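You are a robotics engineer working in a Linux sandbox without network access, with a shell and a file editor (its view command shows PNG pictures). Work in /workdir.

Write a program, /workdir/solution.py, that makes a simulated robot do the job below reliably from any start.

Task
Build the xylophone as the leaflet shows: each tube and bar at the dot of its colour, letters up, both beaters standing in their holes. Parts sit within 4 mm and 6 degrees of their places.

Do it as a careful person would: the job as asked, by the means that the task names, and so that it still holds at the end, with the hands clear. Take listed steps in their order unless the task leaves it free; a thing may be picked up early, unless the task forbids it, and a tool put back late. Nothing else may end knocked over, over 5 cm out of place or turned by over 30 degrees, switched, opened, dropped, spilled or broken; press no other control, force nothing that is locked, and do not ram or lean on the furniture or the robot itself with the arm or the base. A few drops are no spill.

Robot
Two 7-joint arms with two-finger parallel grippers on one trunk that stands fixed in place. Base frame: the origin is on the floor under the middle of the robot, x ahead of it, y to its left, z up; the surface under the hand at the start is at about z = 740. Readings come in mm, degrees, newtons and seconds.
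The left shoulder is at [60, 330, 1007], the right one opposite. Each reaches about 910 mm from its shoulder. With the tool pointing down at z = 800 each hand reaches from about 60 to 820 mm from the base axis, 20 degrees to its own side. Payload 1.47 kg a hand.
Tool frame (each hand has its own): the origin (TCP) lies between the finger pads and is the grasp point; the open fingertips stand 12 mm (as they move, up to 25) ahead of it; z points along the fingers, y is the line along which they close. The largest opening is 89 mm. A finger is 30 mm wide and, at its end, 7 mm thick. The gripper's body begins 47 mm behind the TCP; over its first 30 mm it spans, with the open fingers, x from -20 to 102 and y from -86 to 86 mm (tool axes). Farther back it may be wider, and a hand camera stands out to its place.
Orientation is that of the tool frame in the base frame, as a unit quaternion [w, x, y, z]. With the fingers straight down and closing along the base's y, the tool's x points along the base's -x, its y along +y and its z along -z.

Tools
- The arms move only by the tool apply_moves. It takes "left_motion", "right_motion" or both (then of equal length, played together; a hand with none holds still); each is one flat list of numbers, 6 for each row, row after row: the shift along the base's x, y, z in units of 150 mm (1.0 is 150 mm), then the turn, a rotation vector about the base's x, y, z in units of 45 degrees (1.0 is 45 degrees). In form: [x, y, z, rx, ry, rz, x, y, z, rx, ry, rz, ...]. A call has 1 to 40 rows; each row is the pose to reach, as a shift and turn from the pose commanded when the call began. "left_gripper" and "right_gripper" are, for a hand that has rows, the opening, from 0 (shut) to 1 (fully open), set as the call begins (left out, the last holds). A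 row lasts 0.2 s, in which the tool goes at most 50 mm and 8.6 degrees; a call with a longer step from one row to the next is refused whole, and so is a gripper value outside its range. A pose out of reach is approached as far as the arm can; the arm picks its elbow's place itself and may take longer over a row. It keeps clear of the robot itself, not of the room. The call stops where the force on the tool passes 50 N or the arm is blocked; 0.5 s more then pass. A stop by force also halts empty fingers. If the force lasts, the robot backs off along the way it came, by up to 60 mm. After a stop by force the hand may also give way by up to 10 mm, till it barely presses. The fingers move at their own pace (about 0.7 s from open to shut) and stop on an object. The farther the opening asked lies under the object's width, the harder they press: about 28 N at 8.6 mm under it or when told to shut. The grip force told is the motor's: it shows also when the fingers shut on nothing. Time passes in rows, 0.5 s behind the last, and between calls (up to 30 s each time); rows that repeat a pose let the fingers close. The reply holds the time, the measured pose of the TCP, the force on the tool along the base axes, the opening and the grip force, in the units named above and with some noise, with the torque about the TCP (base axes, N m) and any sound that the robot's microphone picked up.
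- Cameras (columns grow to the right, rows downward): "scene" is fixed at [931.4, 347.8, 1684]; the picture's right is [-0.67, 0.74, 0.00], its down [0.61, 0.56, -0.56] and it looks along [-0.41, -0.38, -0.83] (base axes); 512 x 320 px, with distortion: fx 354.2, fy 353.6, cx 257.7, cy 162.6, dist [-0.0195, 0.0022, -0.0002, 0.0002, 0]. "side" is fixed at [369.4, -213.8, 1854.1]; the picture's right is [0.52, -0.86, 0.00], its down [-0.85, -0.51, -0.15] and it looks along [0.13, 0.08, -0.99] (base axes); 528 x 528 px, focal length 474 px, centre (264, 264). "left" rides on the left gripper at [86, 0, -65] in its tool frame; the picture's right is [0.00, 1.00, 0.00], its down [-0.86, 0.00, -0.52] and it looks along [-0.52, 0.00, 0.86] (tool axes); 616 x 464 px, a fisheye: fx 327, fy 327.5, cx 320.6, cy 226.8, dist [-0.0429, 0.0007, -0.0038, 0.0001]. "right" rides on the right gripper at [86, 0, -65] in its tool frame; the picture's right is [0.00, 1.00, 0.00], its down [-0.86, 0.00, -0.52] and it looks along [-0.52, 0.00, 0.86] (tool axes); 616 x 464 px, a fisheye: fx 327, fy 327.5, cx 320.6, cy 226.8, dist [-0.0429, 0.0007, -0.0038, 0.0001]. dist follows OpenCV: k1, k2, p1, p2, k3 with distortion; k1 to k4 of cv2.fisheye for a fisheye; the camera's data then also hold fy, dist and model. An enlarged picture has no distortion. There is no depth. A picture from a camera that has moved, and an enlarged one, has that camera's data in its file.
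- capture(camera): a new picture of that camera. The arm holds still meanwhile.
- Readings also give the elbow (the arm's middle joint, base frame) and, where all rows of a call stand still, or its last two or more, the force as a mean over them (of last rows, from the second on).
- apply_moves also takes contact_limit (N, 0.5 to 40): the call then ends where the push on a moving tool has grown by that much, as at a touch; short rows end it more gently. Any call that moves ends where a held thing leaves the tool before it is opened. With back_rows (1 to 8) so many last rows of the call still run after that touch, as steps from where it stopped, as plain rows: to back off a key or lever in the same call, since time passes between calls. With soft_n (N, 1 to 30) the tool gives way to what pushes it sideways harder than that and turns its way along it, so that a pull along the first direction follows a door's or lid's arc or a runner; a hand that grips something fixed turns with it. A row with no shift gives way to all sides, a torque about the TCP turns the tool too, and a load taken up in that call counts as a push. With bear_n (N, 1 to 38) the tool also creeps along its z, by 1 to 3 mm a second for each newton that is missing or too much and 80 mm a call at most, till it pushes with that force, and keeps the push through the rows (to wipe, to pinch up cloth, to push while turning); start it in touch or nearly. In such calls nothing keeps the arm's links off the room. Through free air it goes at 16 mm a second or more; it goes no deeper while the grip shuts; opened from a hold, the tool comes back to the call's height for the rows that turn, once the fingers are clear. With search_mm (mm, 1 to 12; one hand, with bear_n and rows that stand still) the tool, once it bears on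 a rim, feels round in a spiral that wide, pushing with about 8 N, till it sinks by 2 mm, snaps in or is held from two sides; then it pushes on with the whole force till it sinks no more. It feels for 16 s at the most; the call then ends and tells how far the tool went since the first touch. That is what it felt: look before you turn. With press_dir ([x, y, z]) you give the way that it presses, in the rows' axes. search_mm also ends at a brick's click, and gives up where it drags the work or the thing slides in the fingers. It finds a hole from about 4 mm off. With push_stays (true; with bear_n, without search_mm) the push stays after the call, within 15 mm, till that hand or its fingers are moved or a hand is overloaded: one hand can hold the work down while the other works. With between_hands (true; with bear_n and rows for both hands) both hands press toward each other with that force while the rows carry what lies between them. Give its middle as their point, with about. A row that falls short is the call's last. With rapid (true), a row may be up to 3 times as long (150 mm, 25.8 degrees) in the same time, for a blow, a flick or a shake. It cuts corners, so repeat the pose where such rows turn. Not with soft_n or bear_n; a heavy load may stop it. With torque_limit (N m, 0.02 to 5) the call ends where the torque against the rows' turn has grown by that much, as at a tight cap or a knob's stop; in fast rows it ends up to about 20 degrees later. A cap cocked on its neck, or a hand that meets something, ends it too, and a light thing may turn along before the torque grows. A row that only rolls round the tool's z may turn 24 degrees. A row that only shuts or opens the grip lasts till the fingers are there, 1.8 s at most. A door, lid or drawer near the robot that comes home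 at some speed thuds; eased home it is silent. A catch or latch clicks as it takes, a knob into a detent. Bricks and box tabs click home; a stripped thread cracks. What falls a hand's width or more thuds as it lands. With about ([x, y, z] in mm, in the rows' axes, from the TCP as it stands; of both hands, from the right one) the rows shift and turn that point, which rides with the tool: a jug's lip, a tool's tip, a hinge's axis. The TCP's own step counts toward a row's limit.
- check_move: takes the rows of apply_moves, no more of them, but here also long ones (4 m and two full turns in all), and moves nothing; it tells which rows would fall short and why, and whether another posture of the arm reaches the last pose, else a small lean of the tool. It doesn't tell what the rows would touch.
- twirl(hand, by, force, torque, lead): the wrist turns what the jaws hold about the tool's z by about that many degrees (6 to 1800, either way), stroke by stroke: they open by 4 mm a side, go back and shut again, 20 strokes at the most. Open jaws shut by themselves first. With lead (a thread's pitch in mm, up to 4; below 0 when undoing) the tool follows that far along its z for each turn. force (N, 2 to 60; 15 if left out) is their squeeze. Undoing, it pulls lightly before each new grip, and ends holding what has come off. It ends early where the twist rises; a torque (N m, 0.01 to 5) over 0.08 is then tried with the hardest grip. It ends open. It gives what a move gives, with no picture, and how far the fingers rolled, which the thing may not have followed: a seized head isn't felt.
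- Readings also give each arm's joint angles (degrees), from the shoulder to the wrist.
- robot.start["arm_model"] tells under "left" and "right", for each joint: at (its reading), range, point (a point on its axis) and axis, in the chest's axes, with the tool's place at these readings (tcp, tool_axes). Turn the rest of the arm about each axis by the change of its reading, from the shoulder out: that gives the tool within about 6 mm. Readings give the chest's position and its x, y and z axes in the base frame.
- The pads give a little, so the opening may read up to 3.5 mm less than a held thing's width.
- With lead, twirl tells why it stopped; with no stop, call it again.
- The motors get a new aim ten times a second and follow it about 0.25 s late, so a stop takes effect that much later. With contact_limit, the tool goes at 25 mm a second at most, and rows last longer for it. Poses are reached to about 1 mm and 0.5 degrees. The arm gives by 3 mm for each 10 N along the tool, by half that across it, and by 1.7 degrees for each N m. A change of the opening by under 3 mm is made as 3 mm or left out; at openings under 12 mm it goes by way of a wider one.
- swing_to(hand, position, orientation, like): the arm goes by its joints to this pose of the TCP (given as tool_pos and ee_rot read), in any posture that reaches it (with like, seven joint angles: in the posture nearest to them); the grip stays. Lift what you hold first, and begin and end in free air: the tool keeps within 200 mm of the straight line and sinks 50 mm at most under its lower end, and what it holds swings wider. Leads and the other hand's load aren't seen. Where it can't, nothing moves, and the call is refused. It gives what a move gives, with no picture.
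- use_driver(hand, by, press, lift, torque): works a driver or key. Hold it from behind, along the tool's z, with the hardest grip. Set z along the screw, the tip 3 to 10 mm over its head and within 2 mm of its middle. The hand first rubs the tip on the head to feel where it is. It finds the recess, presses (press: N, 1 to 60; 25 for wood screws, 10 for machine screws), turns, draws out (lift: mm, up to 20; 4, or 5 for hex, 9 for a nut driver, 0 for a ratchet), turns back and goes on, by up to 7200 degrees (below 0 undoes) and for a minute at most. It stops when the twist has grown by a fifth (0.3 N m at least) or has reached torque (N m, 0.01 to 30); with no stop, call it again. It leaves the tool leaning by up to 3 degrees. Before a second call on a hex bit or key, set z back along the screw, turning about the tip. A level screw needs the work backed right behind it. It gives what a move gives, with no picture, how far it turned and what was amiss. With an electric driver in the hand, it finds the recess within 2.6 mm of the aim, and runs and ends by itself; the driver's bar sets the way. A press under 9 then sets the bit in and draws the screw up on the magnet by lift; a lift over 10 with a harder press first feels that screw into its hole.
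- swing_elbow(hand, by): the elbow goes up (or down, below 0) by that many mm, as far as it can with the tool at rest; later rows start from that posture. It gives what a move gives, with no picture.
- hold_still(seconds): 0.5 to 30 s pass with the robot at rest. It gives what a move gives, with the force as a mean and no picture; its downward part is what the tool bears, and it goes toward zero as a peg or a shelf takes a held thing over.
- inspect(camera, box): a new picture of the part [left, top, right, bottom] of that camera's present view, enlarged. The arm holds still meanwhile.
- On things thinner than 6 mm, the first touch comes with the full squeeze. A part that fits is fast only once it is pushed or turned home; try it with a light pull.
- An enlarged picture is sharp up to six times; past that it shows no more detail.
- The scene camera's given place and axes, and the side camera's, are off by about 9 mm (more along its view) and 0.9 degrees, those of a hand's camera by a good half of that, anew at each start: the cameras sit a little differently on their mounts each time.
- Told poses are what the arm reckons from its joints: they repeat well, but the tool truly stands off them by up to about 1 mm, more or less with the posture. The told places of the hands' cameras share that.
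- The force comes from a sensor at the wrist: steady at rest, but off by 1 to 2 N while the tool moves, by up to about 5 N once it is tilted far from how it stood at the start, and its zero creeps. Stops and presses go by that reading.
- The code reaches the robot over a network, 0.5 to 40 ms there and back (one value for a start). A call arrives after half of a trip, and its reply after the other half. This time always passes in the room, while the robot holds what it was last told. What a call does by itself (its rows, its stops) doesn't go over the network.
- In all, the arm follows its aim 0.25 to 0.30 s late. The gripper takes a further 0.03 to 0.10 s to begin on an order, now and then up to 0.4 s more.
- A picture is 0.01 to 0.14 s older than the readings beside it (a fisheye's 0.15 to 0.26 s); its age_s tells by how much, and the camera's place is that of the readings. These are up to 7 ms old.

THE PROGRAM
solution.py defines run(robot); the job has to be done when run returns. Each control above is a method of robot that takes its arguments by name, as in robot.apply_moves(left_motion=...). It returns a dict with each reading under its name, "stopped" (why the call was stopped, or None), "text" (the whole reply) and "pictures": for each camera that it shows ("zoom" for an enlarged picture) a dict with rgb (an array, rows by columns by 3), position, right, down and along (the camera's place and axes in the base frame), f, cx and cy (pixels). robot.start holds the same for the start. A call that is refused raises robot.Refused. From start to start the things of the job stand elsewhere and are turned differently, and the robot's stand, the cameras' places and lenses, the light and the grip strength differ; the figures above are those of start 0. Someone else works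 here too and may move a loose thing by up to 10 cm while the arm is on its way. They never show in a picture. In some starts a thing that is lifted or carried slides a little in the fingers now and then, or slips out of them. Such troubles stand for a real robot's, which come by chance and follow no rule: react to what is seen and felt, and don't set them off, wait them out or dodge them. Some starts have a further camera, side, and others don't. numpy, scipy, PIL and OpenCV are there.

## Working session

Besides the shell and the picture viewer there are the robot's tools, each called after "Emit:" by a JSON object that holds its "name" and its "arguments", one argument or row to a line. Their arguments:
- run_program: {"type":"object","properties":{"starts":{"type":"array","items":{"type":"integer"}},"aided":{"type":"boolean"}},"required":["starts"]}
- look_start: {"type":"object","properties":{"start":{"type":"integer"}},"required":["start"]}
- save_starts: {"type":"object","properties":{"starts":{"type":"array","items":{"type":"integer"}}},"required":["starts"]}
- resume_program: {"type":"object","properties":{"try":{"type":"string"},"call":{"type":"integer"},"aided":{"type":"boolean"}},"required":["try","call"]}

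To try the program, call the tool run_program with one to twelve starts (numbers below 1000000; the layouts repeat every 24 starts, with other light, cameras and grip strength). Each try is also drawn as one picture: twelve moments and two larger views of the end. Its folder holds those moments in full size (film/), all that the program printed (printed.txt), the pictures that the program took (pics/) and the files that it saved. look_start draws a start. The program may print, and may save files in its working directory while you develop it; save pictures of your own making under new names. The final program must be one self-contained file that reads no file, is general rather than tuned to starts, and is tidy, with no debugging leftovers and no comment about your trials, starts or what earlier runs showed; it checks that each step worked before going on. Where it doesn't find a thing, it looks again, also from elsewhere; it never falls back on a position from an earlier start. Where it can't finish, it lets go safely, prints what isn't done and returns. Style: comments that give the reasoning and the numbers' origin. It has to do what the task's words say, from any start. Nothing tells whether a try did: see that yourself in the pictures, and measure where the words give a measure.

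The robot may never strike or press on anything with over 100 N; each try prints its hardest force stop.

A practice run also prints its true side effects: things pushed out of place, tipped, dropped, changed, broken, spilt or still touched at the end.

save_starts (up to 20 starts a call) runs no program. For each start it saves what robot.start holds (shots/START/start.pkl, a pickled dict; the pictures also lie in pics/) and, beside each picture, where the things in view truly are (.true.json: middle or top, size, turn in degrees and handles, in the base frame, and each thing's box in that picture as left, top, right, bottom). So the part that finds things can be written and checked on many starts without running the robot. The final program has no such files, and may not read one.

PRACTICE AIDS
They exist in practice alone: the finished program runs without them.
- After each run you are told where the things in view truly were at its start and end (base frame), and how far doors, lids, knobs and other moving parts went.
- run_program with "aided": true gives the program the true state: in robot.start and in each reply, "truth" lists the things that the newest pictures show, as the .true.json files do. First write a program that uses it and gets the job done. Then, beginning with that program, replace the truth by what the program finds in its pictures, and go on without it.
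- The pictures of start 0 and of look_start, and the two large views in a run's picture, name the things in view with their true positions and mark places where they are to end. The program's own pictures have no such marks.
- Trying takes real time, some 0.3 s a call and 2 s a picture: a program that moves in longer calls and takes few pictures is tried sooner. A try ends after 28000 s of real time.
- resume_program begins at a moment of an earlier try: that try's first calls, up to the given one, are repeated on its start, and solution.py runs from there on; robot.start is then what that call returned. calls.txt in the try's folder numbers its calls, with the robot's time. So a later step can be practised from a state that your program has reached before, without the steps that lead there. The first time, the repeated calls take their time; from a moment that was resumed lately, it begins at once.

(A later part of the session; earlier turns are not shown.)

```bash
cd /workdir; cat src/e_arm.py src/f_plan.py
```

```text
# ---------------------------------------------------------------- the hand

CAMERA = np.array([86.0, 0.0, -65.0])       # in the tool's frame
SIGHT = np.array([-0.517, 0.0, 0.856])
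OPEN = 89.0


def fingertip(width):
    """How far the tips stand ahead of the TCP: they swing on 55 mm links, from 12 to 25 mm."""
    return np.sqrt(55.0 ** 2 - (width / 2 - 9) ** 2) - 30.0


def finger_solids(T, width):
    """Pad, backing plate, knuckle and outer link of both fingers, as seen from the side."""
    tip, inner = fingertip(width), width / 2
    solids = []
    for s in (1, -1):
        solids += [Solid(T, (-15, s * inner, tip - 38), (15, s * (inner + 7), tip)),
                   Solid(T, (-12, s * (inner + 7), tip - 40), (12, s * (inner + 13), tip - 7)),
                   Solid(T, (-18, s * (inner + 2), -47), (18, s * (inner + 20), tip - 38)),
                   Solid(T, (-14, s * (inner + 20), -75), (14, s * (inner + 43), tip - 50))]
    return solids


def body_solids(T):
    """The gripper's body, the camera on its bracket and the wrist."""
    return [Solid(T, (-22, -52, -77), (22, 52, -47)), Solid(T, (-46, -56, -160), (40, 56, -77)),
            Solid(T, (40, -25, -110), (104, 25, -47)), cylinder(T, 55, -300, -160)]


def tool_axes(azimuth, tilt, lean=0.0):
    """Fingers down, camera on the azimuth's side; the fingers then tilted toward that side
    (at 31 degrees the camera looks straight down) and leaned across it."""
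    return turn(Z, azimuth) @ turn(X, lean) @ turn(Y, -tilt) @ turn(X, 180)


@functools.lru_cache(None)
def hand_points(width):
    """Points all over the hand, in the tool's frame; closest on the fingers' ends."""
    fingers = finger_solids(np.eye(4), width)
    return np.vstack([*(solid.surface(step) for solid, step in zip(fingers, (4, 4, 9, 12) * 2)),
                      *(solid.surface(22) for solid in body_solids(np.eye(4)))])


def azimuth(T):
    return wrap(heading(T[:3, 1]) + 90)


def backed(T, distance):
    """The tool drawn upward along its pads, so that they don't brush what lies between them."""
    return pose(unit(Z - T[:3, 1] * T[2, 1]) * distance) @ T


class Setback(Exception):
    """A step didn't work out."""


class Arm:
    """One arm with its gripper and camera."""

    # From the arm model: the last joint lies 247 mm behind the TCP and 76 mm beside the wrist;
    # upper arm and forearm measure 298 and 351 mm, and their sum is the longest stretch.
    HAND, OFFSET, UPPER, FORE = 247.0, 76.0, 298.0, 351.0
    LONGEST = UPPER + FORE - 9

    def __init__(self, robot, readings, side):
        self.robot, self.readings, self.side = robot, readings, side
        chest = pose(readings["chest position"], np.transpose(readings["chest axes"]))
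        self.shoulder = apply(chest, readings["arm_model"][side]["point"][0])
        self.sign = np.sign(self.shoulder[1])
        self.home = pose((430, self.sign * 450, TABLE + 360)) @ tool_axes(0, 25)
        self.mount, self.white = np.zeros(6), None

    @property
    def tool(self):
        w, *xyz = self.readings[f"{self.side}_ee_rot"]
        return pose(self.readings[f"{self.side}_tool_pos"], Rotation.from_quat([*xyz, w]).as_matrix())

    @property
    def width(self):
        return self.readings[f"{self.side}_width"]

    @property
    def holds(self):
        """Whether shut fingers have something between them; a beater's shaft is the thinnest."""
        return self.width > 2.5

    def wrist(self, T):
        """Where the wrist is for that pose of the tool, counted from the shoulder."""
        axis = T[:3, 2]
        last = T[:3, 3] - self.HAND * axis - self.shoulder
        return last - self.OFFSET * unit(last - axis * (last @ axis))

    def twist(self, T):
        """About the last joint's angle, which ends at 175 degrees each way."""
        return wrap(azimuth(T) - heading(T[:3, 3] - self.HAND * T[:3, 2] - self.shoulder))

    def forearm(self, T):
        """The wrist's place and the direction from it to the elbow, which is taken to be up;
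        then the angles by which the hand is bent down and aside from the forearm's own axis."""
        wrist = self.wrist(T)
        stretch, out = norm(wrist), unit(wrist)
        cosine = min(1.0, (self.FORE ** 2 + stretch ** 2 - self.UPPER ** 2) / (2 * self.FORE * stretch))
        back = unit(Z - out * out[2]) * np.sqrt(1 - cosine ** 2) - out * cosine
        # That axis points 13 degrees lower than the line from the elbow.
        across = unit(np.cross(wrist, Z))
        under = np.cross(across, back) * np.cos(np.radians(13)) + back * np.sin(np.radians(13))
        return self.shoulder + wrist, back, *np.degrees(np.arcsin([under, across] @ T[:3, 2]))

    def strain(self, T):
        """0 for a pose that the arm takes easily, more near its limits, infinite beyond them."""
        if T[2, 2] > -0.2:
            return np.inf
        wrist, _, down, aside = self.forearm(T)
        stretch, twist = norm(wrist - self.shoulder), abs(self.twist(T))
        if not 190 < stretch < self.LONGEST or twist > 150:
            return np.inf
        # With the hand in line with the forearm or above it, the wrist flips and loses reach.
        bend = np.hypot(down, aside) if down > 0 else abs(aside) + down / 2
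        return (2 * ramp(stretch, 590, self.LONGEST) ** 2 + ramp(twist, 20, 150)
                + 8 * ramp(bend, 38, 5) ** 2)

    def room(self, poses, width, solids):
        """The least distance, up to 30, of the hand at these poses and of the arm from the solids."""
        T = poses[0]
        wrist, back, down, aside = self.forearm(T)
        wrists = [wrist]
        if down < 10 - abs(aside) / 4:      # flipped, it hangs below the last joint
            wrists.append(T[:3, 3] - self.HAND * T[:3, 2] - self.OFFSET * unit(Z - T[:3, 2] * T[2, 2]))
        hand = np.vstack([apply(P, hand_points(round(width))) for P in poses])
        # The forearm is 55 mm in radius, and the wrist's housing stands out by 80.
        return min(clearance(hand, solids, 30), clearance(wrist + np.outer([70, 140], back), solids) - 55,
                   clearance(np.array(wrists), solids, 112) - 82)

    def within_reach(self, T):
        """T, drawn toward the shoulder as far as it takes."""
        for _ in range(60):
            if norm(self.wrist(T)) < self.LONGEST:
                break
            T = pose(5 * unit((self.shoulder - T[:3, 3]) * [1, 1, 0])) @ T
        return T

    def viewpoint(self, target, bearing, tilt, distance):
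        """The tool's pose that aims the camera at the target; bearing 0 is from the shoulder."""
        axes = tool_axes(heading(target - self.shoulder) + bearing, tilt)
        return self.within_reach(pose(target - apply(axes, CAMERA + SIGHT * distance)) @ axes)

    def between(self, A, B, step):
        """Rows of poses from A to B. The tool's axis takes the shortest way, and the roll about
        it the way that stays within the last joint's range."""
        shift = B[:3, 3] - A[:3, 3]
        swing = unit(np.cross(A[:3, 2], B[:3, 2])) * angle(A[:3, 2], B[:3, 2])
        expected = self.twist(A) - self.twist(B)
        roll = expected + wrap(heading((inv(turn(swing, 1) @ A) @ B)[:2, 0]) - expected)
        n = int(max(norm(shift) / step, np.hypot(norm(swing), roll) / min(7.5, step / 2))) + 1
        return [nudge(A, np.r_[shift, swing] * t) @ turn(Z, roll * t) for t in np.arange(1, n + 1) / n]

    def call(self, name, **arguments):
        reply = getattr(self.robot, name)(**arguments)
        self.readings.update(reply)
        return reply["stopped"] and reply["stopped"].split(";")[0]

    def play(self, start, path, opening=None, **options):
        rows = [gap(start, T) / [150, 150, 150, 45, 45, 45] for T in path]
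        if opening is not None:
            options[f"{self.side}_gripper"] = min(1.0, float(opening) / OPEN)
        return self.call("apply_moves", **{f"{self.side}_motion": np.ravel(rows).tolist()}, **options)

    def move(self, *waypoints, step=40.0, **options):
        """Goes straight from pose to pose. Returns why it was stopped, or None."""
        path = [self.tool]
        for goal in waypoints:
            if norm(gap(path[-1], goal)) > 0.01 or len(path) == 1:
                path += self.between(path[-1], goal, step)
        path.append(path[-1])       # the arm and its pictures lag by a row
        for i in range(0, len(path) - 1, 22):       # 22 rows stay below half a turn
            stopped = self.play(path[i], path[i + 1:i + 23], **options)
            if stopped:
                return stopped
        return None

    def set_fingers(self, opening):
        """Three rows leave the fingers time for a late start."""
        self.play(self.tool, [self.tool] * 3, opening)

    def swing(self, T):
        """Goes by the joints into the posture with the elbow up and the wrist bent down."""
        x, y, z, w = Rotation.from_matrix(T[:3, :3]).as_quat().tolist()
        like = [-self.sign * heading(self.wrist(T)), 0, 0, 100, 0, 90, self.sign * self.twist(T)]
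        try:
            return self.call("swing_to", hand=self.side, position=T[:3, 3].tolist(),
                             orientation=[w, x, y, z], like=[float(joint) for joint in like])
        except self.robot.Refused:
            return self.move(T)

    def look(self):
        picture = self.robot.capture(camera=self.side)["pictures"][self.side]
        if self.white is None:
            self.white = white_of(picture["rgb"])
        own = finger_solids(self.tool, self.width) + body_solids(self.tool)[:1]
        return View(picture, self.mount, self.white, own)

    def enlarge(self, view, point):
        """What lies round the point in the view just taken, 3.3 times as large."""
        half, size = 92, np.array(view.rgb.shape[1::-1])
        middle = np.clip(view.project(point), half, size - half).astype(int)
        reply = self.robot.inspect(camera=self.side, box=np.r_[middle - half, middle + half].tolist())
        return View(reply["pictures"]["zoom"], self.mount, self.white, view.screens)


# ---------------------------------------------------------------- choosing a grip

HOVER = 60.0        # above the grip: the fingers are clear and the camera is close
SLACKEN = 6.0       # the fingers open by this much to let go; bars lie only 14 mm apart
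MIDDLE = np.array([600.0, 0.0, DECK])       # of the part of the table that the hands can serve

# The tool's pose at the part and the fingers' opening on the way there. Then either a grip (with
# the puts on the table, if it can't go to its place directly) or the shift by which it is dragged.
Plan = namedtuple("Plan", "cost arm tool opening grip stands drag", defaults=(None, None, None))
# The part's pose when it is down, and how far above that it may be, or is to be, let go.
Put = namedtuple("Put", "cost goal drop")


def cheapest(options, examine, bound=np.inf):
    """Examines (least possible cost, option) pairs in turn till none can beat the best."""
    best = None
    for least, option in sorted(options, key=lambda pair: pair[0]):
        if least >= bound:
            break
        result = examine(least, option, bound)
        if result and result.cost < bound:
            best, bound = result, result.cost
    return best


def effort(arm, start, T, lift):
    """The arm's strain at T and above it. Turning costs a little, so that a choice is kept."""
    strain = arm.strain(T)
    if strain == np.inf:
        return strain
    return max(strain, arm.strain(raised(T, lift))) + norm(gap(start, T)[3:]) / 150


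def reluctance(part, T):
    """What has failed once would likely fail again."""
    return 7 * sum(norm(gap(T, missed)) < 20 for missed in part.missed)


def best_pick(arm, part, grip, solids, bound):
    def examine(cost, T, _):
        if arm.room([T], grip.span, solids) < 0.5:
            return None
        for opening in (min(grip.span + 16, OPEN), grip.span + 8):
            free = arm.room([backed(T, d) for d in (0, 18, 40, 80)], opening, solids)
            if free > 1.5:
                cost += 2 * ramp(free, 6, 1.5) + ramp(opening - grip.span, 16, 8) + reluctance(part, T)
                return Plan(cost, arm, T, opening, grip)
        return None

    poses = [part.T @ turn(Z, spin) @ inv(grip.T) for spin in part.spins]
    return cheapest([(effort(arm, arm.tool, T, part.lift), T) for T in poses], examine, bound)


def best_put(arm, start, part, grip, puts, solids, bound=np.inf):
    """The best of the puts, spun as suits the arm and let go as low as the hand has room for."""
    def examine(cost, put, _):
        for drop in np.arange(0, put.drop + 0.1, 2):
            T = raised(put.goal, drop) @ inv(grip.T)
            if all(arm.room([backed(T, d)], grip.span + SLACKEN, solids) > 1.5 for d in (0, 12, 30, 60)):
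                return Put(cost + drop / 5, put.goal, drop)
        return None

    options = []
    for spin in part.spins:
        spun = turn(Z, spin)
        hand = spun @ inv(grip.T)
        options += [(put.cost + effort(arm, start, put.goal @ hand, part.travel + 10),
                     put._replace(goal=put.goal @ spun)) for put in puts if put.cost < bound]
    return cheapest(options, examine, bound)


def best_drag(arm, part, solids):
    """A way to draw the part into the open, with the shut fingers' tips pressed on its top."""
    points = part.points(part.T)
    middle = points.mean(0)
    axis = np.linalg.svd(points - middle, full_matrices=False)[2][0]
    along, extent = heading(axis), (points - middle) @ axis
    # What it rests on is not in its way.
    beside = [s for s in solids if s.high[2] > points[:, 2].min() + 6]

    def gaps(shift):
        return clearance((points + shift)[:, None], beside, 50)

    def examine(cost, option, _):
        T, shift = option
        if arm.strain(pose(shift) @ T) < np.inf and arm.room([pose(shift * t) @ T for t in (0.3, 0.6, 1)], 0, solids) > 2:
            return Plan(cost, arm, T, 14, drag=shift)
        return None

    shifts = []
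    for yaw, distance in itertools.product(along + np.arange(0, 360, 22.5), (20, 48, 90)):
        shift = turn(Z, yaw)[:3, 0] * distance
        if all(gaps(shift * t).min() > min(0, gaps(0).min()) - 2 for t in np.linspace(0.2, 1, 5)):
            outlying = norm(np.maximum(np.abs(middle + shift - MIDDLE)[:2] - (140, 400), 0))
            again = sum(norm(middle + shift - spot) < 30 for spot in part.stood)
            shifts.append(((50 - gaps(shift).mean()) / 2 + outlying / 5 + distance / 20 + 10 * again, shift))
    options = []
    for yaw, tilt, lean in itertools.product(along + np.arange(0, 360, 30), (0, 31, 50, -20), (0, 22, -22, 40, -40)):
        axes = tool_axes(yaw, tilt, lean)
        hand = apply(axes, hand_points(0))
        tip = hand[hand[:, 2] < hand[:, 2].min() + 1].mean(0)
        for extra, at in zip((2, 0, 2), np.linspace(extent.min() + 12, extent.max() - 12, 3)):
            T = pose(np.r_[(middle + at * axis)[:2], points[np.abs(extent - at) < 8, 2].max()] - tip) @ axes
            least = extra + abs(tilt) / 60 + abs(lean) / 20 + effort(arm, arm.tool, T, HOVER)
            if least < np.inf and arm.room([T], 0, solids) > 2 and arm.room([backed(T, HOVER)], 14, solids) > 2:
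                options += [(least + reluctance(part, T) + cost, (T, shift)) for cost, shift in shifts]
    return cheapest(options, examine)
```

```bash
cd /workdir; cat src/g_scene.py
```

```text
# ---------------------------------------------------------------- where things are

SURE = 0.8          # true fits mostly get marks above this
FAIR = 0.72         # look-alikes stay below this
LIKELY = 0.6        # worth a closer look
# Where parts may be set down: well inside the table's edges and before the leaflet.
CELL = 4.0
CELLS = grid(np.arange(460, 690, CELL), np.arange(-400, 401, CELL), [TABLE]).reshape(-1, 201, 3)


def table(top):
    return Solid(np.eye(4), (0, -900, 0), (1200, 900, top))


class Scene:
    """Keeps track of the frame and the parts, and takes the hands round them."""

    def __init__(self, robot):
        readings = dict(robot.start)
        self.left, self.right = Arm(robot, readings, "left"), Arm(robot, readings, "right")
        self.frame = Frame()
        self.tubes, self.bars = [Tube(i) for i in range(6)], [Bar(i) for i in range(6)]
        self.beaters = [Beater(0), Beater(1)]
        self.parts = [*self.tubes, *self.bars, *self.beaters]
        self.block = []                         # the wooden block in which the beaters come
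        self.even = np.zeros(CELLS.shape[:2])   # how far round each cell no edge was seen
        self.arm = None                         # the one that is away from home

    def solids(self, without=None):
        solids = [] if self.frame.T is None else self.frame.solids(self.frame.T)
        for part in self.parts:
            if part is not without and part.T is not None:
                solids += part.solids(part.T)
        return solids + self.block

    def obstacles(self, part):
        """Also the table, as high as the boards on it (5 mm) unless the part lies lower."""
        lowest = TABLE + 5 if part.T is None else part.points(part.T)[:, 2].min()
        return [*self.solids(part), table(np.clip(lowest, TABLE, TABLE + 5))]

    # ------------------------------------------------------------ getting about

    def go(self, *waypoints, **options):
        stopped = self.arm.move(*waypoints, **options)
        if stopped:
            raise Setback(f"the {self.arm.side} arm was stopped: {stopped}")

    def carry(self, goal, load=()):
        """Takes hand and load to the goal, no higher than keeps them 15 mm clear on the way."""
        arm = self.arm
        points = np.vstack([hand_points(round(arm.width))[::3], *(solid.surface(8) for solid in load)])
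        solids = [*self.solids(), table(TABLE + 25)]        # for low things that aren't known
        way = [arm.tool, *arm.between(arm.tool, goal, 16)]
        heights = []
        for T in way:
            clear = (h for h in range(0, 300, 8) if clearance(apply(T, points) + Z * h, solids, 20) > 15)
            heights.append(T[2, 3] + next(clear, 300))
        # Rise a step early and sink a step late, and don't dip between two obstacles.
        heights = maximum_filter1d(heights, 3)
        heights = np.minimum(np.maximum.accumulate(heights), np.maximum.accumulate(heights[::-1])[::-1])
        self.go(*(arm.within_reach(raised(T, z - T[2, 3])) for T, z in zip(way, heights)), goal, step=24)

    def travel(self, arm, goal, opening):
        """Takes an empty hand to the goal: on a long way up, across by the joints, and down."""
        if self.arm not in (None, arm):
            self.park()
        self.arm = arm
        if norm(gap(arm.tool, goal)) < 70:
            self.carry(goal)
            if abs(arm.width - opening) > 10:
                arm.set_fingers(opening)
            return
        # A swing may sink by 50 mm. Nothing stands higher than the beaters, wherever they are.
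        top = max([TABLE + 180, *(p.T[2, 3] for p in self.beaters if p.T is not None)]) + 75
        up, over = (arm.within_reach(raised(T, max(0, top - apply(T, hand_points(OPEN))[:, 2].min())))
                    for T in (arm.tool, goal))
        if norm(gap(arm.tool, up)) > 5:
            self.go(up)
        if arm.swing(over):
            raise Setback(f"the {arm.side} arm was stopped on its way")
        self.go(goal, opening=opening)

    def park(self):
        if self.arm:
            self.travel(self.arm, self.arm.home, OPEN)
            self.arm = None

    def look_at(self, target, distance, tilt=31, bearing=0, arm=None):
        """A picture from that far, or from higher where the hand has no room."""
        if arm is None:
            near = self.left if target[1] > 0 else self.right
            arm = self.arm if self.arm and target[1] * self.arm.sign > -100 else near
        T = arm.viewpoint(np.asarray(target, float), bearing * arm.sign, tilt, distance)
        while arm.room([T], OPEN, self.solids()) < 25:
            T = arm.within_reach(raised(T, 15))
        self.travel(arm, T, OPEN)
        return arm.look()

    # ------------------------------------------------------------ the frame

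    def fit_frame(self, view, guess, screens=()):
        slack = [10, 10, 10, 1.5, 1.5, 4]       # enough for a camera not yet calibrated
        for reach in (8, 3):
            built_in = [s for part in self.parts if part.seated for s in part.solids(guess @ part.place)]
            fit = Fit(view, self.frame, guess, slack, reach, [*screens, *built_in])
            guess = fit.T
        return fit

    def spot_frame(self, view, screens=()):
        """The frame's fit, wherever it stands in the picture; None if it isn't there."""
        layers = self.frame.template([bar.slot for bar in self.bars if bar.seated])
        fits = [self.fit_frame(view, pose((x, y, DECK)) @ turn(Z, yaw + half), screens)
                for _, x, y, yaw in scan(view, layers, MIDDLE, 280, np.arange(0, 360, 4), 4, 6)
                for half in (0, 180)]
        best = max(fits, key=lambda fit: fit.support * ramp(fit.count, 0, 100))
        return best if best.support > 0.77 and best.count > 80 else None

    def set_frame(self, T):
        self.frame.T = T
        for part in self.parts:
            if part.seated:
                part.T = T @ part.place

    def find_frame(self, arm):
        for x, y, height in ((590, 120, 380), (540, 20, 320), (680, 40, 340), (600, 250, 340)):
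            fit = self.spot_frame(self.look_at((x, y * arm.sign, DECK), height, arm=arm))
            if fit:
                return self.set_frame(fit.T)
        raise Setback("the frame wasn't found")

    def calibrate_camera(self, arm):
        """The frame is seen from all round; what is left over is the camera's mount error."""
        for _ in range(3):
            if self.frame.T is None:
                self.find_frame(arm)
            fits = []
            # Only views off its middle tell the camera's roll from the frame's turn.
            for x, y, bearing, tilt in ((0, 130, 70, 31), (0, 0, -40, 52), (0, -80, -70, 31),
                                        (-100, 0, 0, 31), (0, 0, 0, 15)):
                view = self.look_at(self.frame.T[:3, 3] + (x, y * arm.sign, 0), 260, tilt, bearing, arm)
                fit = self.fit_frame(view, self.frame.T)
                if fit.support < 0.77:
                    fit = self.spot_frame(view)
                if fit:
                    fits.append(fit)
                    self.frame.T = fit.T
            if len(fits) >= 4:
                mount, T, misfit = calibrate(fits)
                if misfit < 5:
                    arm.mount = mount
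                    return self.set_frame(T)
            self.frame.T = None
        raise Setback(f"the {arm.side} camera couldn't be calibrated")

    def follow_frame(self, view, screens=()):
        """Measures the frame anew. Returns False if it is seen not to be where it was."""
        screens = [*screens, *(s for p in self.parts if p.T is not None for s in p.solids(p.T))]
        level = pose((*self.frame.T[:2, 3], DECK)) @ turn(Z, heading(self.frame.T[:3, 0]))
        fit = Fit(view, self.frame, level, [2, 2, 0.5, 0.1, 0.1, 1], 3, screens)
        if fit.support < SURE:
            wider = Fit(view, self.frame, level, [8, 8, 0.5, 0.1, 0.1, 3], 8, screens)
            fit = wider if wider.support > max(fit.support + 0.1, FAIR) else fit
        if fit.count > 60 and fit.support > 0.6:
            self.set_frame(fit.T)
        return fit.count <= 60 or fit.support > 0.6

    # ------------------------------------------------------------ the parts

    def spot(self, view, part, centre, radius, rests, mistaken=()):
        """The part's best sighting in the picture, as (mark, pose)."""
        screens = self.solids(part)
        twins = [solid for other in self.parts if other is not part and other.stuff == part.stuff
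                 and other.T is not None for solid in other.solids(other.T)]
        found = [(0.0, None)]

        def possible(T):
            """Not inside the frame, and not the other part of its colour, seen nearer than it is."""
            beyond = 2 * apply(T, part.outline(T)[0]) - view.eye
            return (screens[0].distance(T[:3, 3]) > 0 and hidden(view.eye, beyond, twins, 2).mean() < 0.5
                    and all(norm(apply(T, part.middle) - wrong) > 15 for wrong in mistaken))

        for order, rest in enumerate(rests):
            found += [(mark - 0.03 * (order > 0), T) for mark, T in
                      part.sightings(view, rest, centre, radius, screens) if possible(T)]
            found.sort(key=lambda sighting: -sighting[0])
            if found[0][0] > SURE + 0.05:
                return found[0]
        better = [part.shake(view, *sighting, screens) for sighting in found[:4] if sighting[0] > 0.35]
        return max([found[0], *(s for s in better if possible(s[1]))], key=lambda sighting: sighting[0])

    def note_even_spots(self, view):
        seen = view.sees(CELLS.reshape(-1, 3), self.solids()[:1]).reshape(self.even.shape)
        even = seen & (view.sample("uneven", view.project(CELLS)) < 0.5)
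        self.even = np.maximum(self.even, CELL * cv2.distanceTransform(np.uint8(even), cv2.DIST_L2, 5))

    def survey(self, arm, parts, spots):
        """Looks straight down on the spots and keeps the best sighting of each part."""
        marks = dict.fromkeys(parts, LIKELY)
        for x, y in spots:
            view = self.look_at((x, y, TABLE), 370, arm=arm)
            self.note_even_spots(view)
            for part in parts:
                if marks[part] < SURE + 0.1:
                    mark, T = self.spot(view, part, view.eye, 290, part.rests()[:2])
                    if mark > marks[part]:
                        marks[part], part.T = mark, T

    def note_block(self):
        """It is 160 by 50 by 45 mm, with the beaters 80 mm apart along its middle."""
        if all(beater.T is not None for beater in self.beaters):
            a, b = (apply(beater.T, beater.leads[0]) for beater in self.beaters)
            if abs(norm(b - a) - 80) < 15:
                T = pose((*(a + b)[:2] / 2, TABLE)) @ turn(Z, heading(b - a))
                self.block = [Solid(T, (-82, -27, 0), (82, 27, 45))]

    def search(self, part):
        """Looks for the part all over the table, beginning where it was last."""
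        spots = sorted(grid([500, 700], [-380, -190, 0, 190, 380]), key=lambda s: norm(s - part.last_seen))
        mistaken = []
        for x, y in [part.last_seen, *spots]:
            view = self.look_at((x, y, TABLE), 370)
            self.note_even_spots(view)
            for _ in range(2):
                mark, T = self.spot(view, part, view.eye, 250, part.rests() + part.odd_rests(), mistaken)
                if mark < LIKELY:
                    break
                # A look-alike doesn't hold up when it is seen nearer and from another side.
                part.T = T
                if self.look_closely(self.look_at(part.points(T).mean(0), 220, 40), part) > FAIR:
                    return
                mistaken.append(apply(T, part.middle))
                part.T = None
        raise Setback("it wasn't found")

    def look_closely(self, view, wanted):
        """Measures the wanted part and its neighbours anew, and returns the wanted one's mark."""
        centre = apply(wanted.T, wanted.middle)
        for part in [p for p in self.parts if p is not wanted and not p.seated] + [wanted]:
            mark, T, rests, screens = 0.0, None, part.rests(), self.solids(part)
            if part.T is not None:
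                middle = apply(part.T, part.middle)
                if part is not wanted and (norm(middle - centre) > 170
                                           or part.in_sight(view, part.T, screens) < 0.7):
                    continue
                mark, T = part.shake(view, *part.judge(view, part.T, screens), screens)
                rests.insert(0, pose(-middle * [1, 1, 0]) @ part.T)
            if mark < SURE:
                again = self.spot(view, part, centre if T is None else middle, 130, rests)
                if again[0] > mark + 0.05:
                    mark, T = again
            if mark > (LIKELY if part is wanted else SURE):
                part.T = T
            elif part.T is not None and (part is wanted or mark < 0.35):
                part.lose(middle)
        if mark > LIKELY and norm((wanted.T - self.frame.T @ wanted.place)[:3, 3]) < 10:
            self.check(view, wanted)
        return mark

    def check(self, view, part):
        """Notes whether the part is seen to sit in its place."""
        self.follow_frame(view)
        place = self.frame.T @ part.place
        part.seated, T = part.sits(view, place, self.solids(part))
        part.T = place if part.seated else T
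```

```bash
cd /workdir; cat src/h_job.py; cat dev_tail.py; cat build.py
```

```text
# ---------------------------------------------------------------- the job

ATTEMPTS = 14       # for each part; one that has fallen may take three to four
TOUCH = 5           # N; the force reading is off by up to 2 N while the tool moves


class Job(Scene):
    """Takes the parts to their places one by one."""

    def __init__(self, robot):
        super().__init__(robot)
        self.grip = None        # how the hand at work holds its part

    # ------------------------------------------------------------ planning

    def places(self, part):
        """Puts in its place, where it may be let go once it is 8 mm in."""
        return [Put(cost, self.frame.T @ part.place @ lean, min(30, part.travel - 8))
                for cost, lean in part.leeway]

    def stands(self, arm, part):
        """Puts on even, open spots of the table, turned so that the next grip comes easily."""
        solids, puts = self.solids(part), []
        here = arm.tool[:3, 3] if part.T is None else part.T[:3, 3]
        costs = (6 * ramp(self.even, 30, 12) + norm(CELLS - here, axis=2) / 150
                 + 6 * ramp(clearance(CELLS[:, :, None] + Z * 20, solids, 130), 130, 30))
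        for spot in part.stood:
            costs += 6 * (norm(CELLS - spot, axis=2) < 70)
        for _ in range(6):
            best = np.unravel_index(costs.argmin(), costs.shape)
            spot, facing = CELLS[best], heading(arm.shoulder - CELLS[best])
            for cost, attitude in part.stands:
                rest = part.resting(attitude, TABLE + 5)
                for yaw in part.yaws(rest, 30):
                    T = pose(spot * [1, 1, 0]) @ turn(Z, yaw) @ rest
                    points = part.points(T)
                    free = clearance(points, solids)
                    if free > 12 and (np.abs(points - MIDDLE)[:, :2] < (190, 460)).all():
                        askew = abs(abs(wrap(yaw - facing)) - 70) / 30 * (rest[2, 2] < 0.1)
                        puts.append(Put(costs[best] + cost + askew + 4 * ramp(free, 60, 12), T, 12))
            costs[norm(CELLS - spot, axis=2) < 70] = np.inf
        return puts

    def plan(self, part):
        """Directly to its place if one grip serves at both ends. Else it is set down for a new
        grip, and if there is no room for any grip, it is dragged."""
        solids, at_put = self.obstacles(part), [*self.solids(part), table(TABLE + 5)]
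        arms = [self.left, self.right][::1 if part.T[1, 3] > -60 else -1]

        def examine(cost, option, bound):
            arm, grip, puts = option
            pick = best_pick(arm, part, grip, solids, bound - cost)
            put = pick and best_put(arm, pick.tool, part, grip, puts, at_put, bound - cost - pick.cost)
            return put and pick._replace(cost=cost + pick.cost + put.cost,
                                         stands=None if puts is places else puts)

        # To line a part up, the camera has to look down on it.
        grips, places = part.grips(), self.places(part)
        sighted = [g for g in grips if angle(apply(inv(g.T), CAMERA) - part.leads.mean(0), Z) < 50]
        plan = cheapest([(grip.cost + 6 * (arm is arms[1]), (arm, grip, places))
                         for arm in arms for grip in sighted], examine)
        for arm in arms:
            if plan is None:
                stands = self.stands(arm, part)
                plan = cheapest([(grip.cost, (arm, grip, stands)) for grip in grips], examine)
        plan = plan or best_drag(arms[0], part, solids) or best_drag(arms[1], part, solids)
        if plan is None:
            raise Setback("no hand has room and reach to take it")
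        return plan

    # ------------------------------------------------------------ taking a part

    def approach(self, part):
        """Brings a hand over the part and returns the plan, or None if the part is in its place.

        The part may be moved while the arm is on its way, so the last look comes last.
        """
        seen_from = None
        for _ in range(8):
            if part.T is None:
                self.search(part)
            if part.seated:
                return None
            plan = self.plan(part)
            hover = plan.arm.within_reach(backed(plan.tool, HOVER))
            if seen_from is not None and plan.arm is self.arm and norm(gap(seen_from, hover)) < 18:
                return plan
            self.travel(plan.arm, hover, plan.opening)
            self.look_closely(self.arm.look(), part)
            seen_from = None if part.T is None else hover
            if part.T is None:
                part.missed.append(plan.tool)
        raise Setback("it couldn't be seen clearly")

    def pick(self, part, plan):
        arm = self.arm
        part.missed.append(plan.tool)
        self.go(backed(plan.tool, 32), opening=plan.opening)
        touched = arm.move(plan.tool, step=5, contact_limit=TOUCH + 1)
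        if norm(gap(arm.tool, plan.tool)[:3]) > 5:
            raise Setback("the fingers met something on the way down")
        if touched:         # the tips come forward as they shut
            self.go(raised(arm.tool, 2))
        arm.set_fingers(0)
        if not arm.holds or abs(arm.width - plan.grip.span) > 8:
            raise Setback(f"the fingers shut to {arm.width:.0f} mm, not {plan.grip.span:.0f}")
        # The fingers centre the part between them.
        astray = (inv(arm.tool) @ part.T - plan.grip.T)[:3, 3]
        self.grip = plan.grip._replace(T=pose(astray * [1, 0, 1]) @ plan.grip.T)
        part.missed.pop()
        part.lose(part.T[:3, 3])
        self.go(raised(arm.tool, part.lift), step=15)

    def drag(self, part, plan):
        """The pads hold better than the table, so the part comes along under the fingertips."""
        arm = self.arm
        arm.set_fingers(0)
        self.go(backed(plan.tool, 14))
        if not arm.move(raised(plan.tool, -8), step=2, contact_limit=TOUCH):
            raise Setback("the fingertips didn't meet it")
        part.stood.append(apply(part.T, part.middle))
        self.go(pose(plan.drag) @ arm.tool, step=5, bear_n=6, press_dir=[0, 0, -1])
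        part.T = pose(plan.drag) @ part.T
        self.go(backed(arm.tool, HOVER))

    # ------------------------------------------------------------ with the part in hand

    def refit(self, view, shape, play, slides):
        """Fits the shape where the held part was and, if that is poor, where it may have slid to."""
        tool = self.arm.tool

        def fit(guess):
            return Fit(view, shape, tool @ guess, play, 3, axes=tool[:3, :3])

        best = fit(self.grip.T)
        if best.support < SURE:
            other = max((fit(nudge(self.grip.T, slide)) for slide in slides), key=lambda f: f.support)
            if other.support > best.support + 0.08:
                best = other
        if best.support < 0.55:
            return False
        self.grip = self.grip._replace(T=inv(tool) @ best.T)
        return True

    def measure_grip(self, view, part):
        """Where the part is in the fingers now. It can only slide and turn between the pads."""
        shape, turns = (part.ball, [0]) if part in self.beaters else (part, np.arange(-30, 31, 5))
        slides = grid(np.arange(-12, 13, 6), [0], [-5, 0, 5, 10], [0], turns, [0])
        if not self.refit(view, shape, part.play, slides):
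            raise Setback("it isn't seen well in the fingers")

    def measure_tip(self, view, beater):
        """A beater's tip and its socket are a mere 9 pixels wide, so the picture is enlarged."""
        close = self.arm.enlarge(view, apply(self.arm.tool @ self.grip.T, beater.leads[0]))
        self.refit(close, beater.tip, [0.01, 0.01, 0.01, 1, 2, 1],
                   grid([0], [0], [0], [0], np.arange(-24, 24.1, 1.5), [0]))
        socket = self.frame.T @ pose(Frame.SOCKETS[beater.slot])
        shaft = cylinder(self.arm.tool @ self.grip.T, 2, -beater.length, 0)
        fit = Fit(close, self.frame.socket, socket, [4, 4, 0.01, 1, 1, 1], 6, [shaft])
        if fit.support > 0.65:
            self.set_frame(pose(gap(socket, fit.T)[:3]) @ self.frame.T)

    def steer(self, goal, **options):
        """Takes the held part straight to that pose. Returns whether it touched something."""
        stopped = self.arm.move(goal @ inv(self.grip.T), **options)
        if not self.arm.holds:
            raise Setback("it slipped out of the fingers")
        return bool(stopped)

    def choose_put(self, part, puts):
        put = best_put(self.arm, self.arm.tool, part, self.grip, puts, self.obstacles(part))
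        if put is None:
            raise Setback("it can't be put there as it is held")
        return put

    def hover(self, part, T):
        """Carries the part to that pose and measures it there."""
        self.carry(self.arm.within_reach(T @ inv(self.grip.T)), part.solids(self.grip.T))
        if not self.arm.holds:
            raise Setback("it slipped out of the fingers")
        view = self.arm.look()
        self.measure_grip(view, part)
        return view

    def line_up(self, part, offset):
        """Holds the part so far from where it enters, and measures it and the frame in one
        picture. Returns the put."""
        def hovering(put):
            return pose(self.frame.T[:3, :3] @ (offset + Z * part.travel)) @ put.goal

        put = self.choose_put(part, self.places(part))
        for _ in range(4):
            view = self.hover(part, hovering(put))
            if not self.follow_frame(view, part.solids(self.arm.tool @ self.grip.T)):
                self.go(self.arm.within_reach(raised(self.arm.tool, 130)))
                fit = self.spot_frame(self.arm.look(), part.solids(self.arm.tool @ self.grip.T))
                if fit is None:
                    raise Setback("the frame isn't seen where it was")
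                self.set_frame(fit.T)
            elif part in self.beaters:
                self.measure_tip(view, part)
            put = self.choose_put(part, self.places(part))
            if norm(gap(self.arm.tool @ self.grip.T, hovering(put))) < 4 + offset[2] / 3:
                break
        return put

    def insert(self, part):
        """Tries gently to enter, each time where the hole most likely is after the misses so far.

        The arm lands up to 0.5 mm off its aim, which is most of the clearance. A miss may turn
        the part in the fingers, so it is measured anew each time.
        """
        spots = grid(np.arange(-6, 6.1, 0.5), np.arange(-6, 6.1, 0.5), [0]) * part.clearance
        odds = np.exp(-(norm(spots, axis=1) / (2 * part.clearance)) ** 2)
        for _ in range(12):
            self.line_up(part, part.lookout)
            put = self.line_up(part, Z * 10)
            entry = raised(put.goal, part.travel)
            aim = pose(spots[odds.argmax()]) @ entry
            self.steer(raised(aim, 7))
            self.steer(raised(aim, 4))
            if not self.steer(raised(aim, -8), step=1.5, contact_limit=TOUCH):
                # On from where it went in. Should it bind, it slides home once it is let go.
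                T = self.arm.tool @ self.grip.T
                self.steer(raised(T, put.goal[2, 3] + put.drop - T[2, 3]), step=4, contact_limit=TOUCH + 1)
                self.let_go(part)
                return self.check(self.arm.look(), part)
            tried = (apply(self.arm.tool @ self.grip.T, part.leads) - apply(entry, part.leads)).mean(0)
            odds *= 0.5 + ramp(norm((spots - tried)[:, :2], axis=1) / part.clearance, 0.5, 1.5)
            self.steer(raised(aim, 20))
        raise Setback("it doesn't go in")

    def set_down(self, part, stands):
        """Sets the held part on the table, or as gently as can be right where it is."""
        try:
            self.hover(part, raised(self.choose_put(part, stands).goal, 45))
            goal = self.choose_put(part, stands).goal
            self.carry(raised(goal, 15) @ inv(self.grip.T), part.solids(self.grip.T))
        except Setback:
            if not self.arm.holds:
                raise
        T = self.arm.tool @ self.grip.T
        self.steer(raised(T, TABLE - 6 - part.points(T)[:, 2].min()), step=3, contact_limit=TOUCH)
        self.let_go(part)
        part.stood.append(apply(part.T, part.middle))

    def let_go(self, part):
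        arm = self.arm
        part.T, self.grip = arm.tool @ self.grip.T, None
        arm.set_fingers(max(arm.width + SLACKEN + 1, 14))       # the opening reads a little low in a hold
        self.go(backed(arm.tool, 28), step=10)
        self.go(arm.within_reach(backed(arm.tool, 30)))

    def recover(self, part):
        """After a setback: leaves the hand empty and in free air."""
        arm = self.arm
        if self.grip and arm.holds:
            with contextlib.suppress(Setback):
                return self.set_down(part, self.stands(arm, part))
        if self.grip:
            part.lose((arm.tool @ self.grip.T)[:3, 3])
            self.grip = None
        if arm:
            arm.set_fingers(max(arm.width + SLACKEN, 36))
            arm.move(arm.within_reach(backed(arm.tool, HOVER)))

    # ------------------------------------------------------------ the whole

    def install(self, part):
        """Works on the part till it is seen in its place, or three approaches in a row fail."""
        fruitless = 0
        for _ in range(ATTEMPTS):
            if part.seated or fruitless == 3:
                return
            fruitless += 1
            try:
                plan = self.approach(part)
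                fruitless = 0
                if plan is None:
                    return
                if plan.grip is None:
                    self.drag(part, plan)
                    continue
                self.pick(part, plan)
                if plan.stands:
                    self.set_down(part, plan.stands)
                else:
                    self.insert(part)
            except Setback as setback:
                print(f"{part.name}: {setback}")
                self.recover(part)

    def inspect(self):
        """A last look at all that shows from above; the tubes were checked before they were covered."""
        for parts in (self.bars[:3], self.bars[3:], self.beaters):
            view = self.look_at(apply(self.frame.T, np.mean([p.place[:3, 3] for p in parts], 0)), 230, 20)
            for part in parts:
                if part.seated:
                    self.check(view, part)

    def build(self):
        for arm in (self.left, self.right):
            arm.swing(arm.home)
        self.calibrate_camera(self.right)
        self.survey(self.right, self.bars, ((540, -300), (720, -300)))
        self.calibrate_camera(self.left)
        self.survey(self.left, self.tubes + self.beaters, ((500, 170), (500, 360), (690, 280)))
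        self.note_block()
        for _ in range(2):
            for part in self.parts:
                if part not in self.bars or self.tubes[part.slot].seated:      # a bar covers its hole
                    self.install(part)
            self.inspect()
            if all(part.seated for part in self.parts):
                break


def run(robot):
    job = Job(robot)
    for step in (job.build, job.park):
        try:
            step()
        except Setback as setback:
            print(setback)
    missing = [part.name for part in job.parts if not part.seated]
    print("Not in place: " + ", ".join(missing) if missing else "The xylophone is built.")


# ======================================================== development tracing
import pickle, time as _time, traceback, builtins
_L=[]; _V=[]; _F=[]; _J=[None]
def _n(*a):
    _L.append(' '.join(str(x) for x in a))
def _r(v,k=1): return '['+' '.join('%g'%(x+0) for x in np.round(np.asarray(v,float),k))+']'
def _wrap(cls,name,after=None,before=None):
    f=getattr(cls,name)
    def g(self,*a,**k):
        if before: before(self,*a,**k)
        r=f(self,*a,**k)
        if after: after(self,r,*a,**k)
        return r
    setattr(cls,name,g)
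_calls=[0]
def _call(s,r,name,**k):
    _calls[0]+=1; R=s.readings
    _n(f"  #{_calls[0]} {s.side[0]} {name[:5]} n{len(k.get(s.side+'_motion',[]))//6}",{a:(round(b,2) if isinstance(b,float) else b) for a,b in k.items() if 'motion' not in a and a not in('position','orientation','like','hand')} or '',R[s.side+'_tool_pos'],'F',R[s.side+'_wrist_force'],'w',s.width,'q',[int(x) for x in R[s.side+'_joint angles']],'t',R['time_s'],r or '')
    if 'short' in R['text'] or 'thud' in R['text']: _n('   TEXT',[l for l in R['text'].split('\n') if 'short' in l or 'thud' in l])
_wrap(Arm,'call',_call)
class _Tap:
    def __init__(s,robot): s._r=robot; s.start=robot.start; s.Refused=robot.Refused; s.truth=None
    def __getattr__(s,k): return getattr(s._r,k)
    def capture(s,**k):
        r=s._r.capture(**k); _calls[0]+=1; s.truth=r.get('truth'); s.pic={a:b for a,b in r['pictures'][k['camera']].items() if a!='rgb'}; return r
    def inspect(s,**k):
        r=s._r.inspect(**k); _calls[0]+=1; s.pic={a:b for a,b in r['pictures']['zoom'].items() if a!='rgb'}; return r
def _look(s,v,*a):
    v.id=len(_V); _V.append(dict(side=s.side,pic=s.robot.pic,mount=s.mount,white=s.white,tool=s.tool,width=s.width,truth=s.robot.truth,call=_calls[0],frame=_J[0].frame.T,even=_J[0].even.astype(np.uint8),block=[(b.T,b.half) for b in _J[0].block],parts=[(p.T,p.seated) for p in _J[0].parts],grip=getattr(_J[0],'grip',None) and tuple(_J[0].grip)))
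    _n(f"  #{_calls[0]} VIEW {v.id}")
_wrap(Arm,'look',_look); _wrap(Arm,'enlarge',_look)
def _fit(s,r,view,shape,guess,*a,**k):
    _F.append((view.id,getattr(shape,'name','frame') if not isinstance(shape,Shape) else shape.edges.__name__.split('_')[0],s.T,s.support,s.count))
_wrap(Fit,'__init__',_fit)
def _tr(part,T):
    t=_V[-1]['truth']
    if not t or T is None: return ''
    name=part.name.replace('tube','resonator') if 'beater' not in part.name else 'xylophone beater'
    c=apply(T,part.middle if 'beater' not in part.name else (0,0,-80.5)); q=[x for x in t if x['name']==name]
    if not q: return 'truth?'
    q=min(q,key=lambda x:norm(c-x['centre'])); return f"err{_r(c-q['centre'],0)} tilt{angle(T[:3,2],Z):.0f}/{q['tilt']}"
_wrap(Scene,'calibrate_camera',lambda s,r,arm:_n('CAL',arm.side,_r(arm.mount,2),'frame',_r(s.frame.T[:3,3]),round(heading(s.frame.T[:3,0]),1)))
_wrap(Scene,'spot',lambda s,r,v,part,c,rad,rests,*a,**k:_n(' SPOT' if len(rests)>6 else ' spot','v%d'%v.id,part.name,round(r[0],2),r[1] is not None and _r(r[1][:3,3],0),_tr(part,r[1])))
_wrap(Scene,'look_closely',lambda s,r,v,part:_n(' close','v%d'%v.id,round(r,2),part.T is not None and _r(part.T[:3,3],0),_tr(part,part.T)))
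_old=[None,None]
_wrap(Scene,'follow_frame',lambda s,r,*a:_n(' frame',r,round(_F[-1][3],2),_F[-1][4],_r(gap(_old[0],s.frame.T),2)),lambda s,*a:_old.__setitem__(0,s.frame.T))
def _gd(T): return f"az{azimuth(T):.0f} tilt{np.degrees(np.arctan2(T[2,0],-T[2,2])):.0f} lean{np.degrees(np.arcsin(T[2,1])):.0f}"
_wrap(Job,'pick',None,lambda s,part,r:_n(' PICK',round(r.cost,1),r.arm.side[0],_gd(r.tool),'open',round(r.opening),'STAGE' if r.stands else 'direct'))
_wrap(Job,'drag',None,lambda s,part,r:_n(' DRAG',round(r.cost,1),r.arm.side[0],_gd(r.tool),_r(r.drag,0)))
def _bs(v,part): 
    f=[f for f in _F if f[0]==v.id and f[1] in (part.name,'ball')]; return f"{f[0][3]:.2f}/{f[0][4]}"+(f" best{max(x[3] for x in f):.2f}" if len(f)>1 else '') if f else '-'
_wrap(Job,'measure_grip',lambda s,r,v,part:_n(' grip','v%d'%v.id,_bs(v,part),_r(gap(_old[0],s.grip.T)),_tr(part,s.arm.tool@s.grip.T)),lambda s,*a:_old.__setitem__(0,s.grip.T))
_wrap(Job,'steer',lambda s,r,*a,**k:k.get('step')==1.5 and _n(' peck','MISS' if r else 'in',_gd(s.arm.tool)))
_wrap(Job,'measure_tip',lambda s,r,v,part:_n(' tip','v%d'%(len(_V)-1),_r(gap(_old[0],s.grip.T)),'sup %.2f'%max(f[3] for f in _F if f[0]==len(_V)-1 and f[1]=='tip'),'socket %.2f'%_F[-1][3],_r(gap(_old[1],s.frame.T)[:2]),_tr(part,s.arm.tool@s.grip.T)),lambda s,*a:_old.__setitem__(slice(0,2),[s.grip.T,s.frame.T]))
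_wrap(Job,'let_go',lambda s,r,part:_n(' let go',_r(part.T[:3,3],0),'tilt',round(angle(part.T[:3,2],Z))))
_wrap(Scene,'check',lambda s,r,v,part:_n(' CHECK' if part.seated else ' CHECK-NO','v%d'%v.id,part.name,round(_F[-1][3],2),_r(gap(s.frame.T@part.place,_F[-1][2])),_tr(part,_F[-1][2])))
_wrap(Job,'install',None,lambda s,part:part.seated or _n('INSTALL',part.name,'call',_calls[0],'cpu',round(_time.process_time())))
_wrap(Job,'__init__',lambda s,r,*a:_J.__setitem__(0,s))
_wrap(Setback,'__init__',lambda s,r,*a:_n('SETBACK #%d'%_calls[0],*a))
def inject(chance,seed,most=2):
    """development only: lets the part fall somewhere on the way"""
    rng=np.random.default_rng(seed); go=Scene.go; carry=Scene.carry; state={'on':False}; count={}
    def carry2(s,goal,load=()):
        key=sum(p.seated for p in s.parts)
        state['on']=bool(load) and norm(gap(s.arm.tool,goal)[:3])>90 and count.get(key,0)<most and rng.random()<chance
        count[key]=count.get(key,0)+state['on']
        carry(s,goal,load)
    def go2(s,*w,**k):
        if not state['on']: return go(s,*w,**k)
        state['on']=False; i=int(rng.integers(1,len(w))); go(s,*w[:i],**k); s.arm.move(*w[i:i+3],opening=s.arm.width+10,**k); s.arm.set_fingers(0)
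        _n('INJECT at',_r(s.arm.tool[:3,3],0)); raise Setback('injected drop')
    Scene.carry=carry2; Scene.go=go2
_run=run
def run(robot):
    try: DEV(_Tap(robot)) if 'DEV' in globals() else _run(_Tap(robot))
    except Exception: _n(traceback.format_exc()); print(traceback.format_exc()[-700:])
    _n('END call',_calls[0],'cpu',round(_time.process_time()))
    open('log.txt','w').write('\n'.join(_L)+'\n'); pickle.dump((_V,_F),open('log.pkl','wb'))
import glob,sys
s=''.join(open(f).read() for f in sorted(glob.glob('/workdir/src/[a-y]_*.py')))
if 'final' not in sys.argv: s+=open('/workdir/dev_tail.py').read()
for a in sys.argv[1:]:
    if a.endswith('.py'): s+='\n'+open(a).read()
compile(s,'solution.py','exec'); open('/workdir/solution.py','w').write(s); print(len(s.split('\n')),'lines')
```

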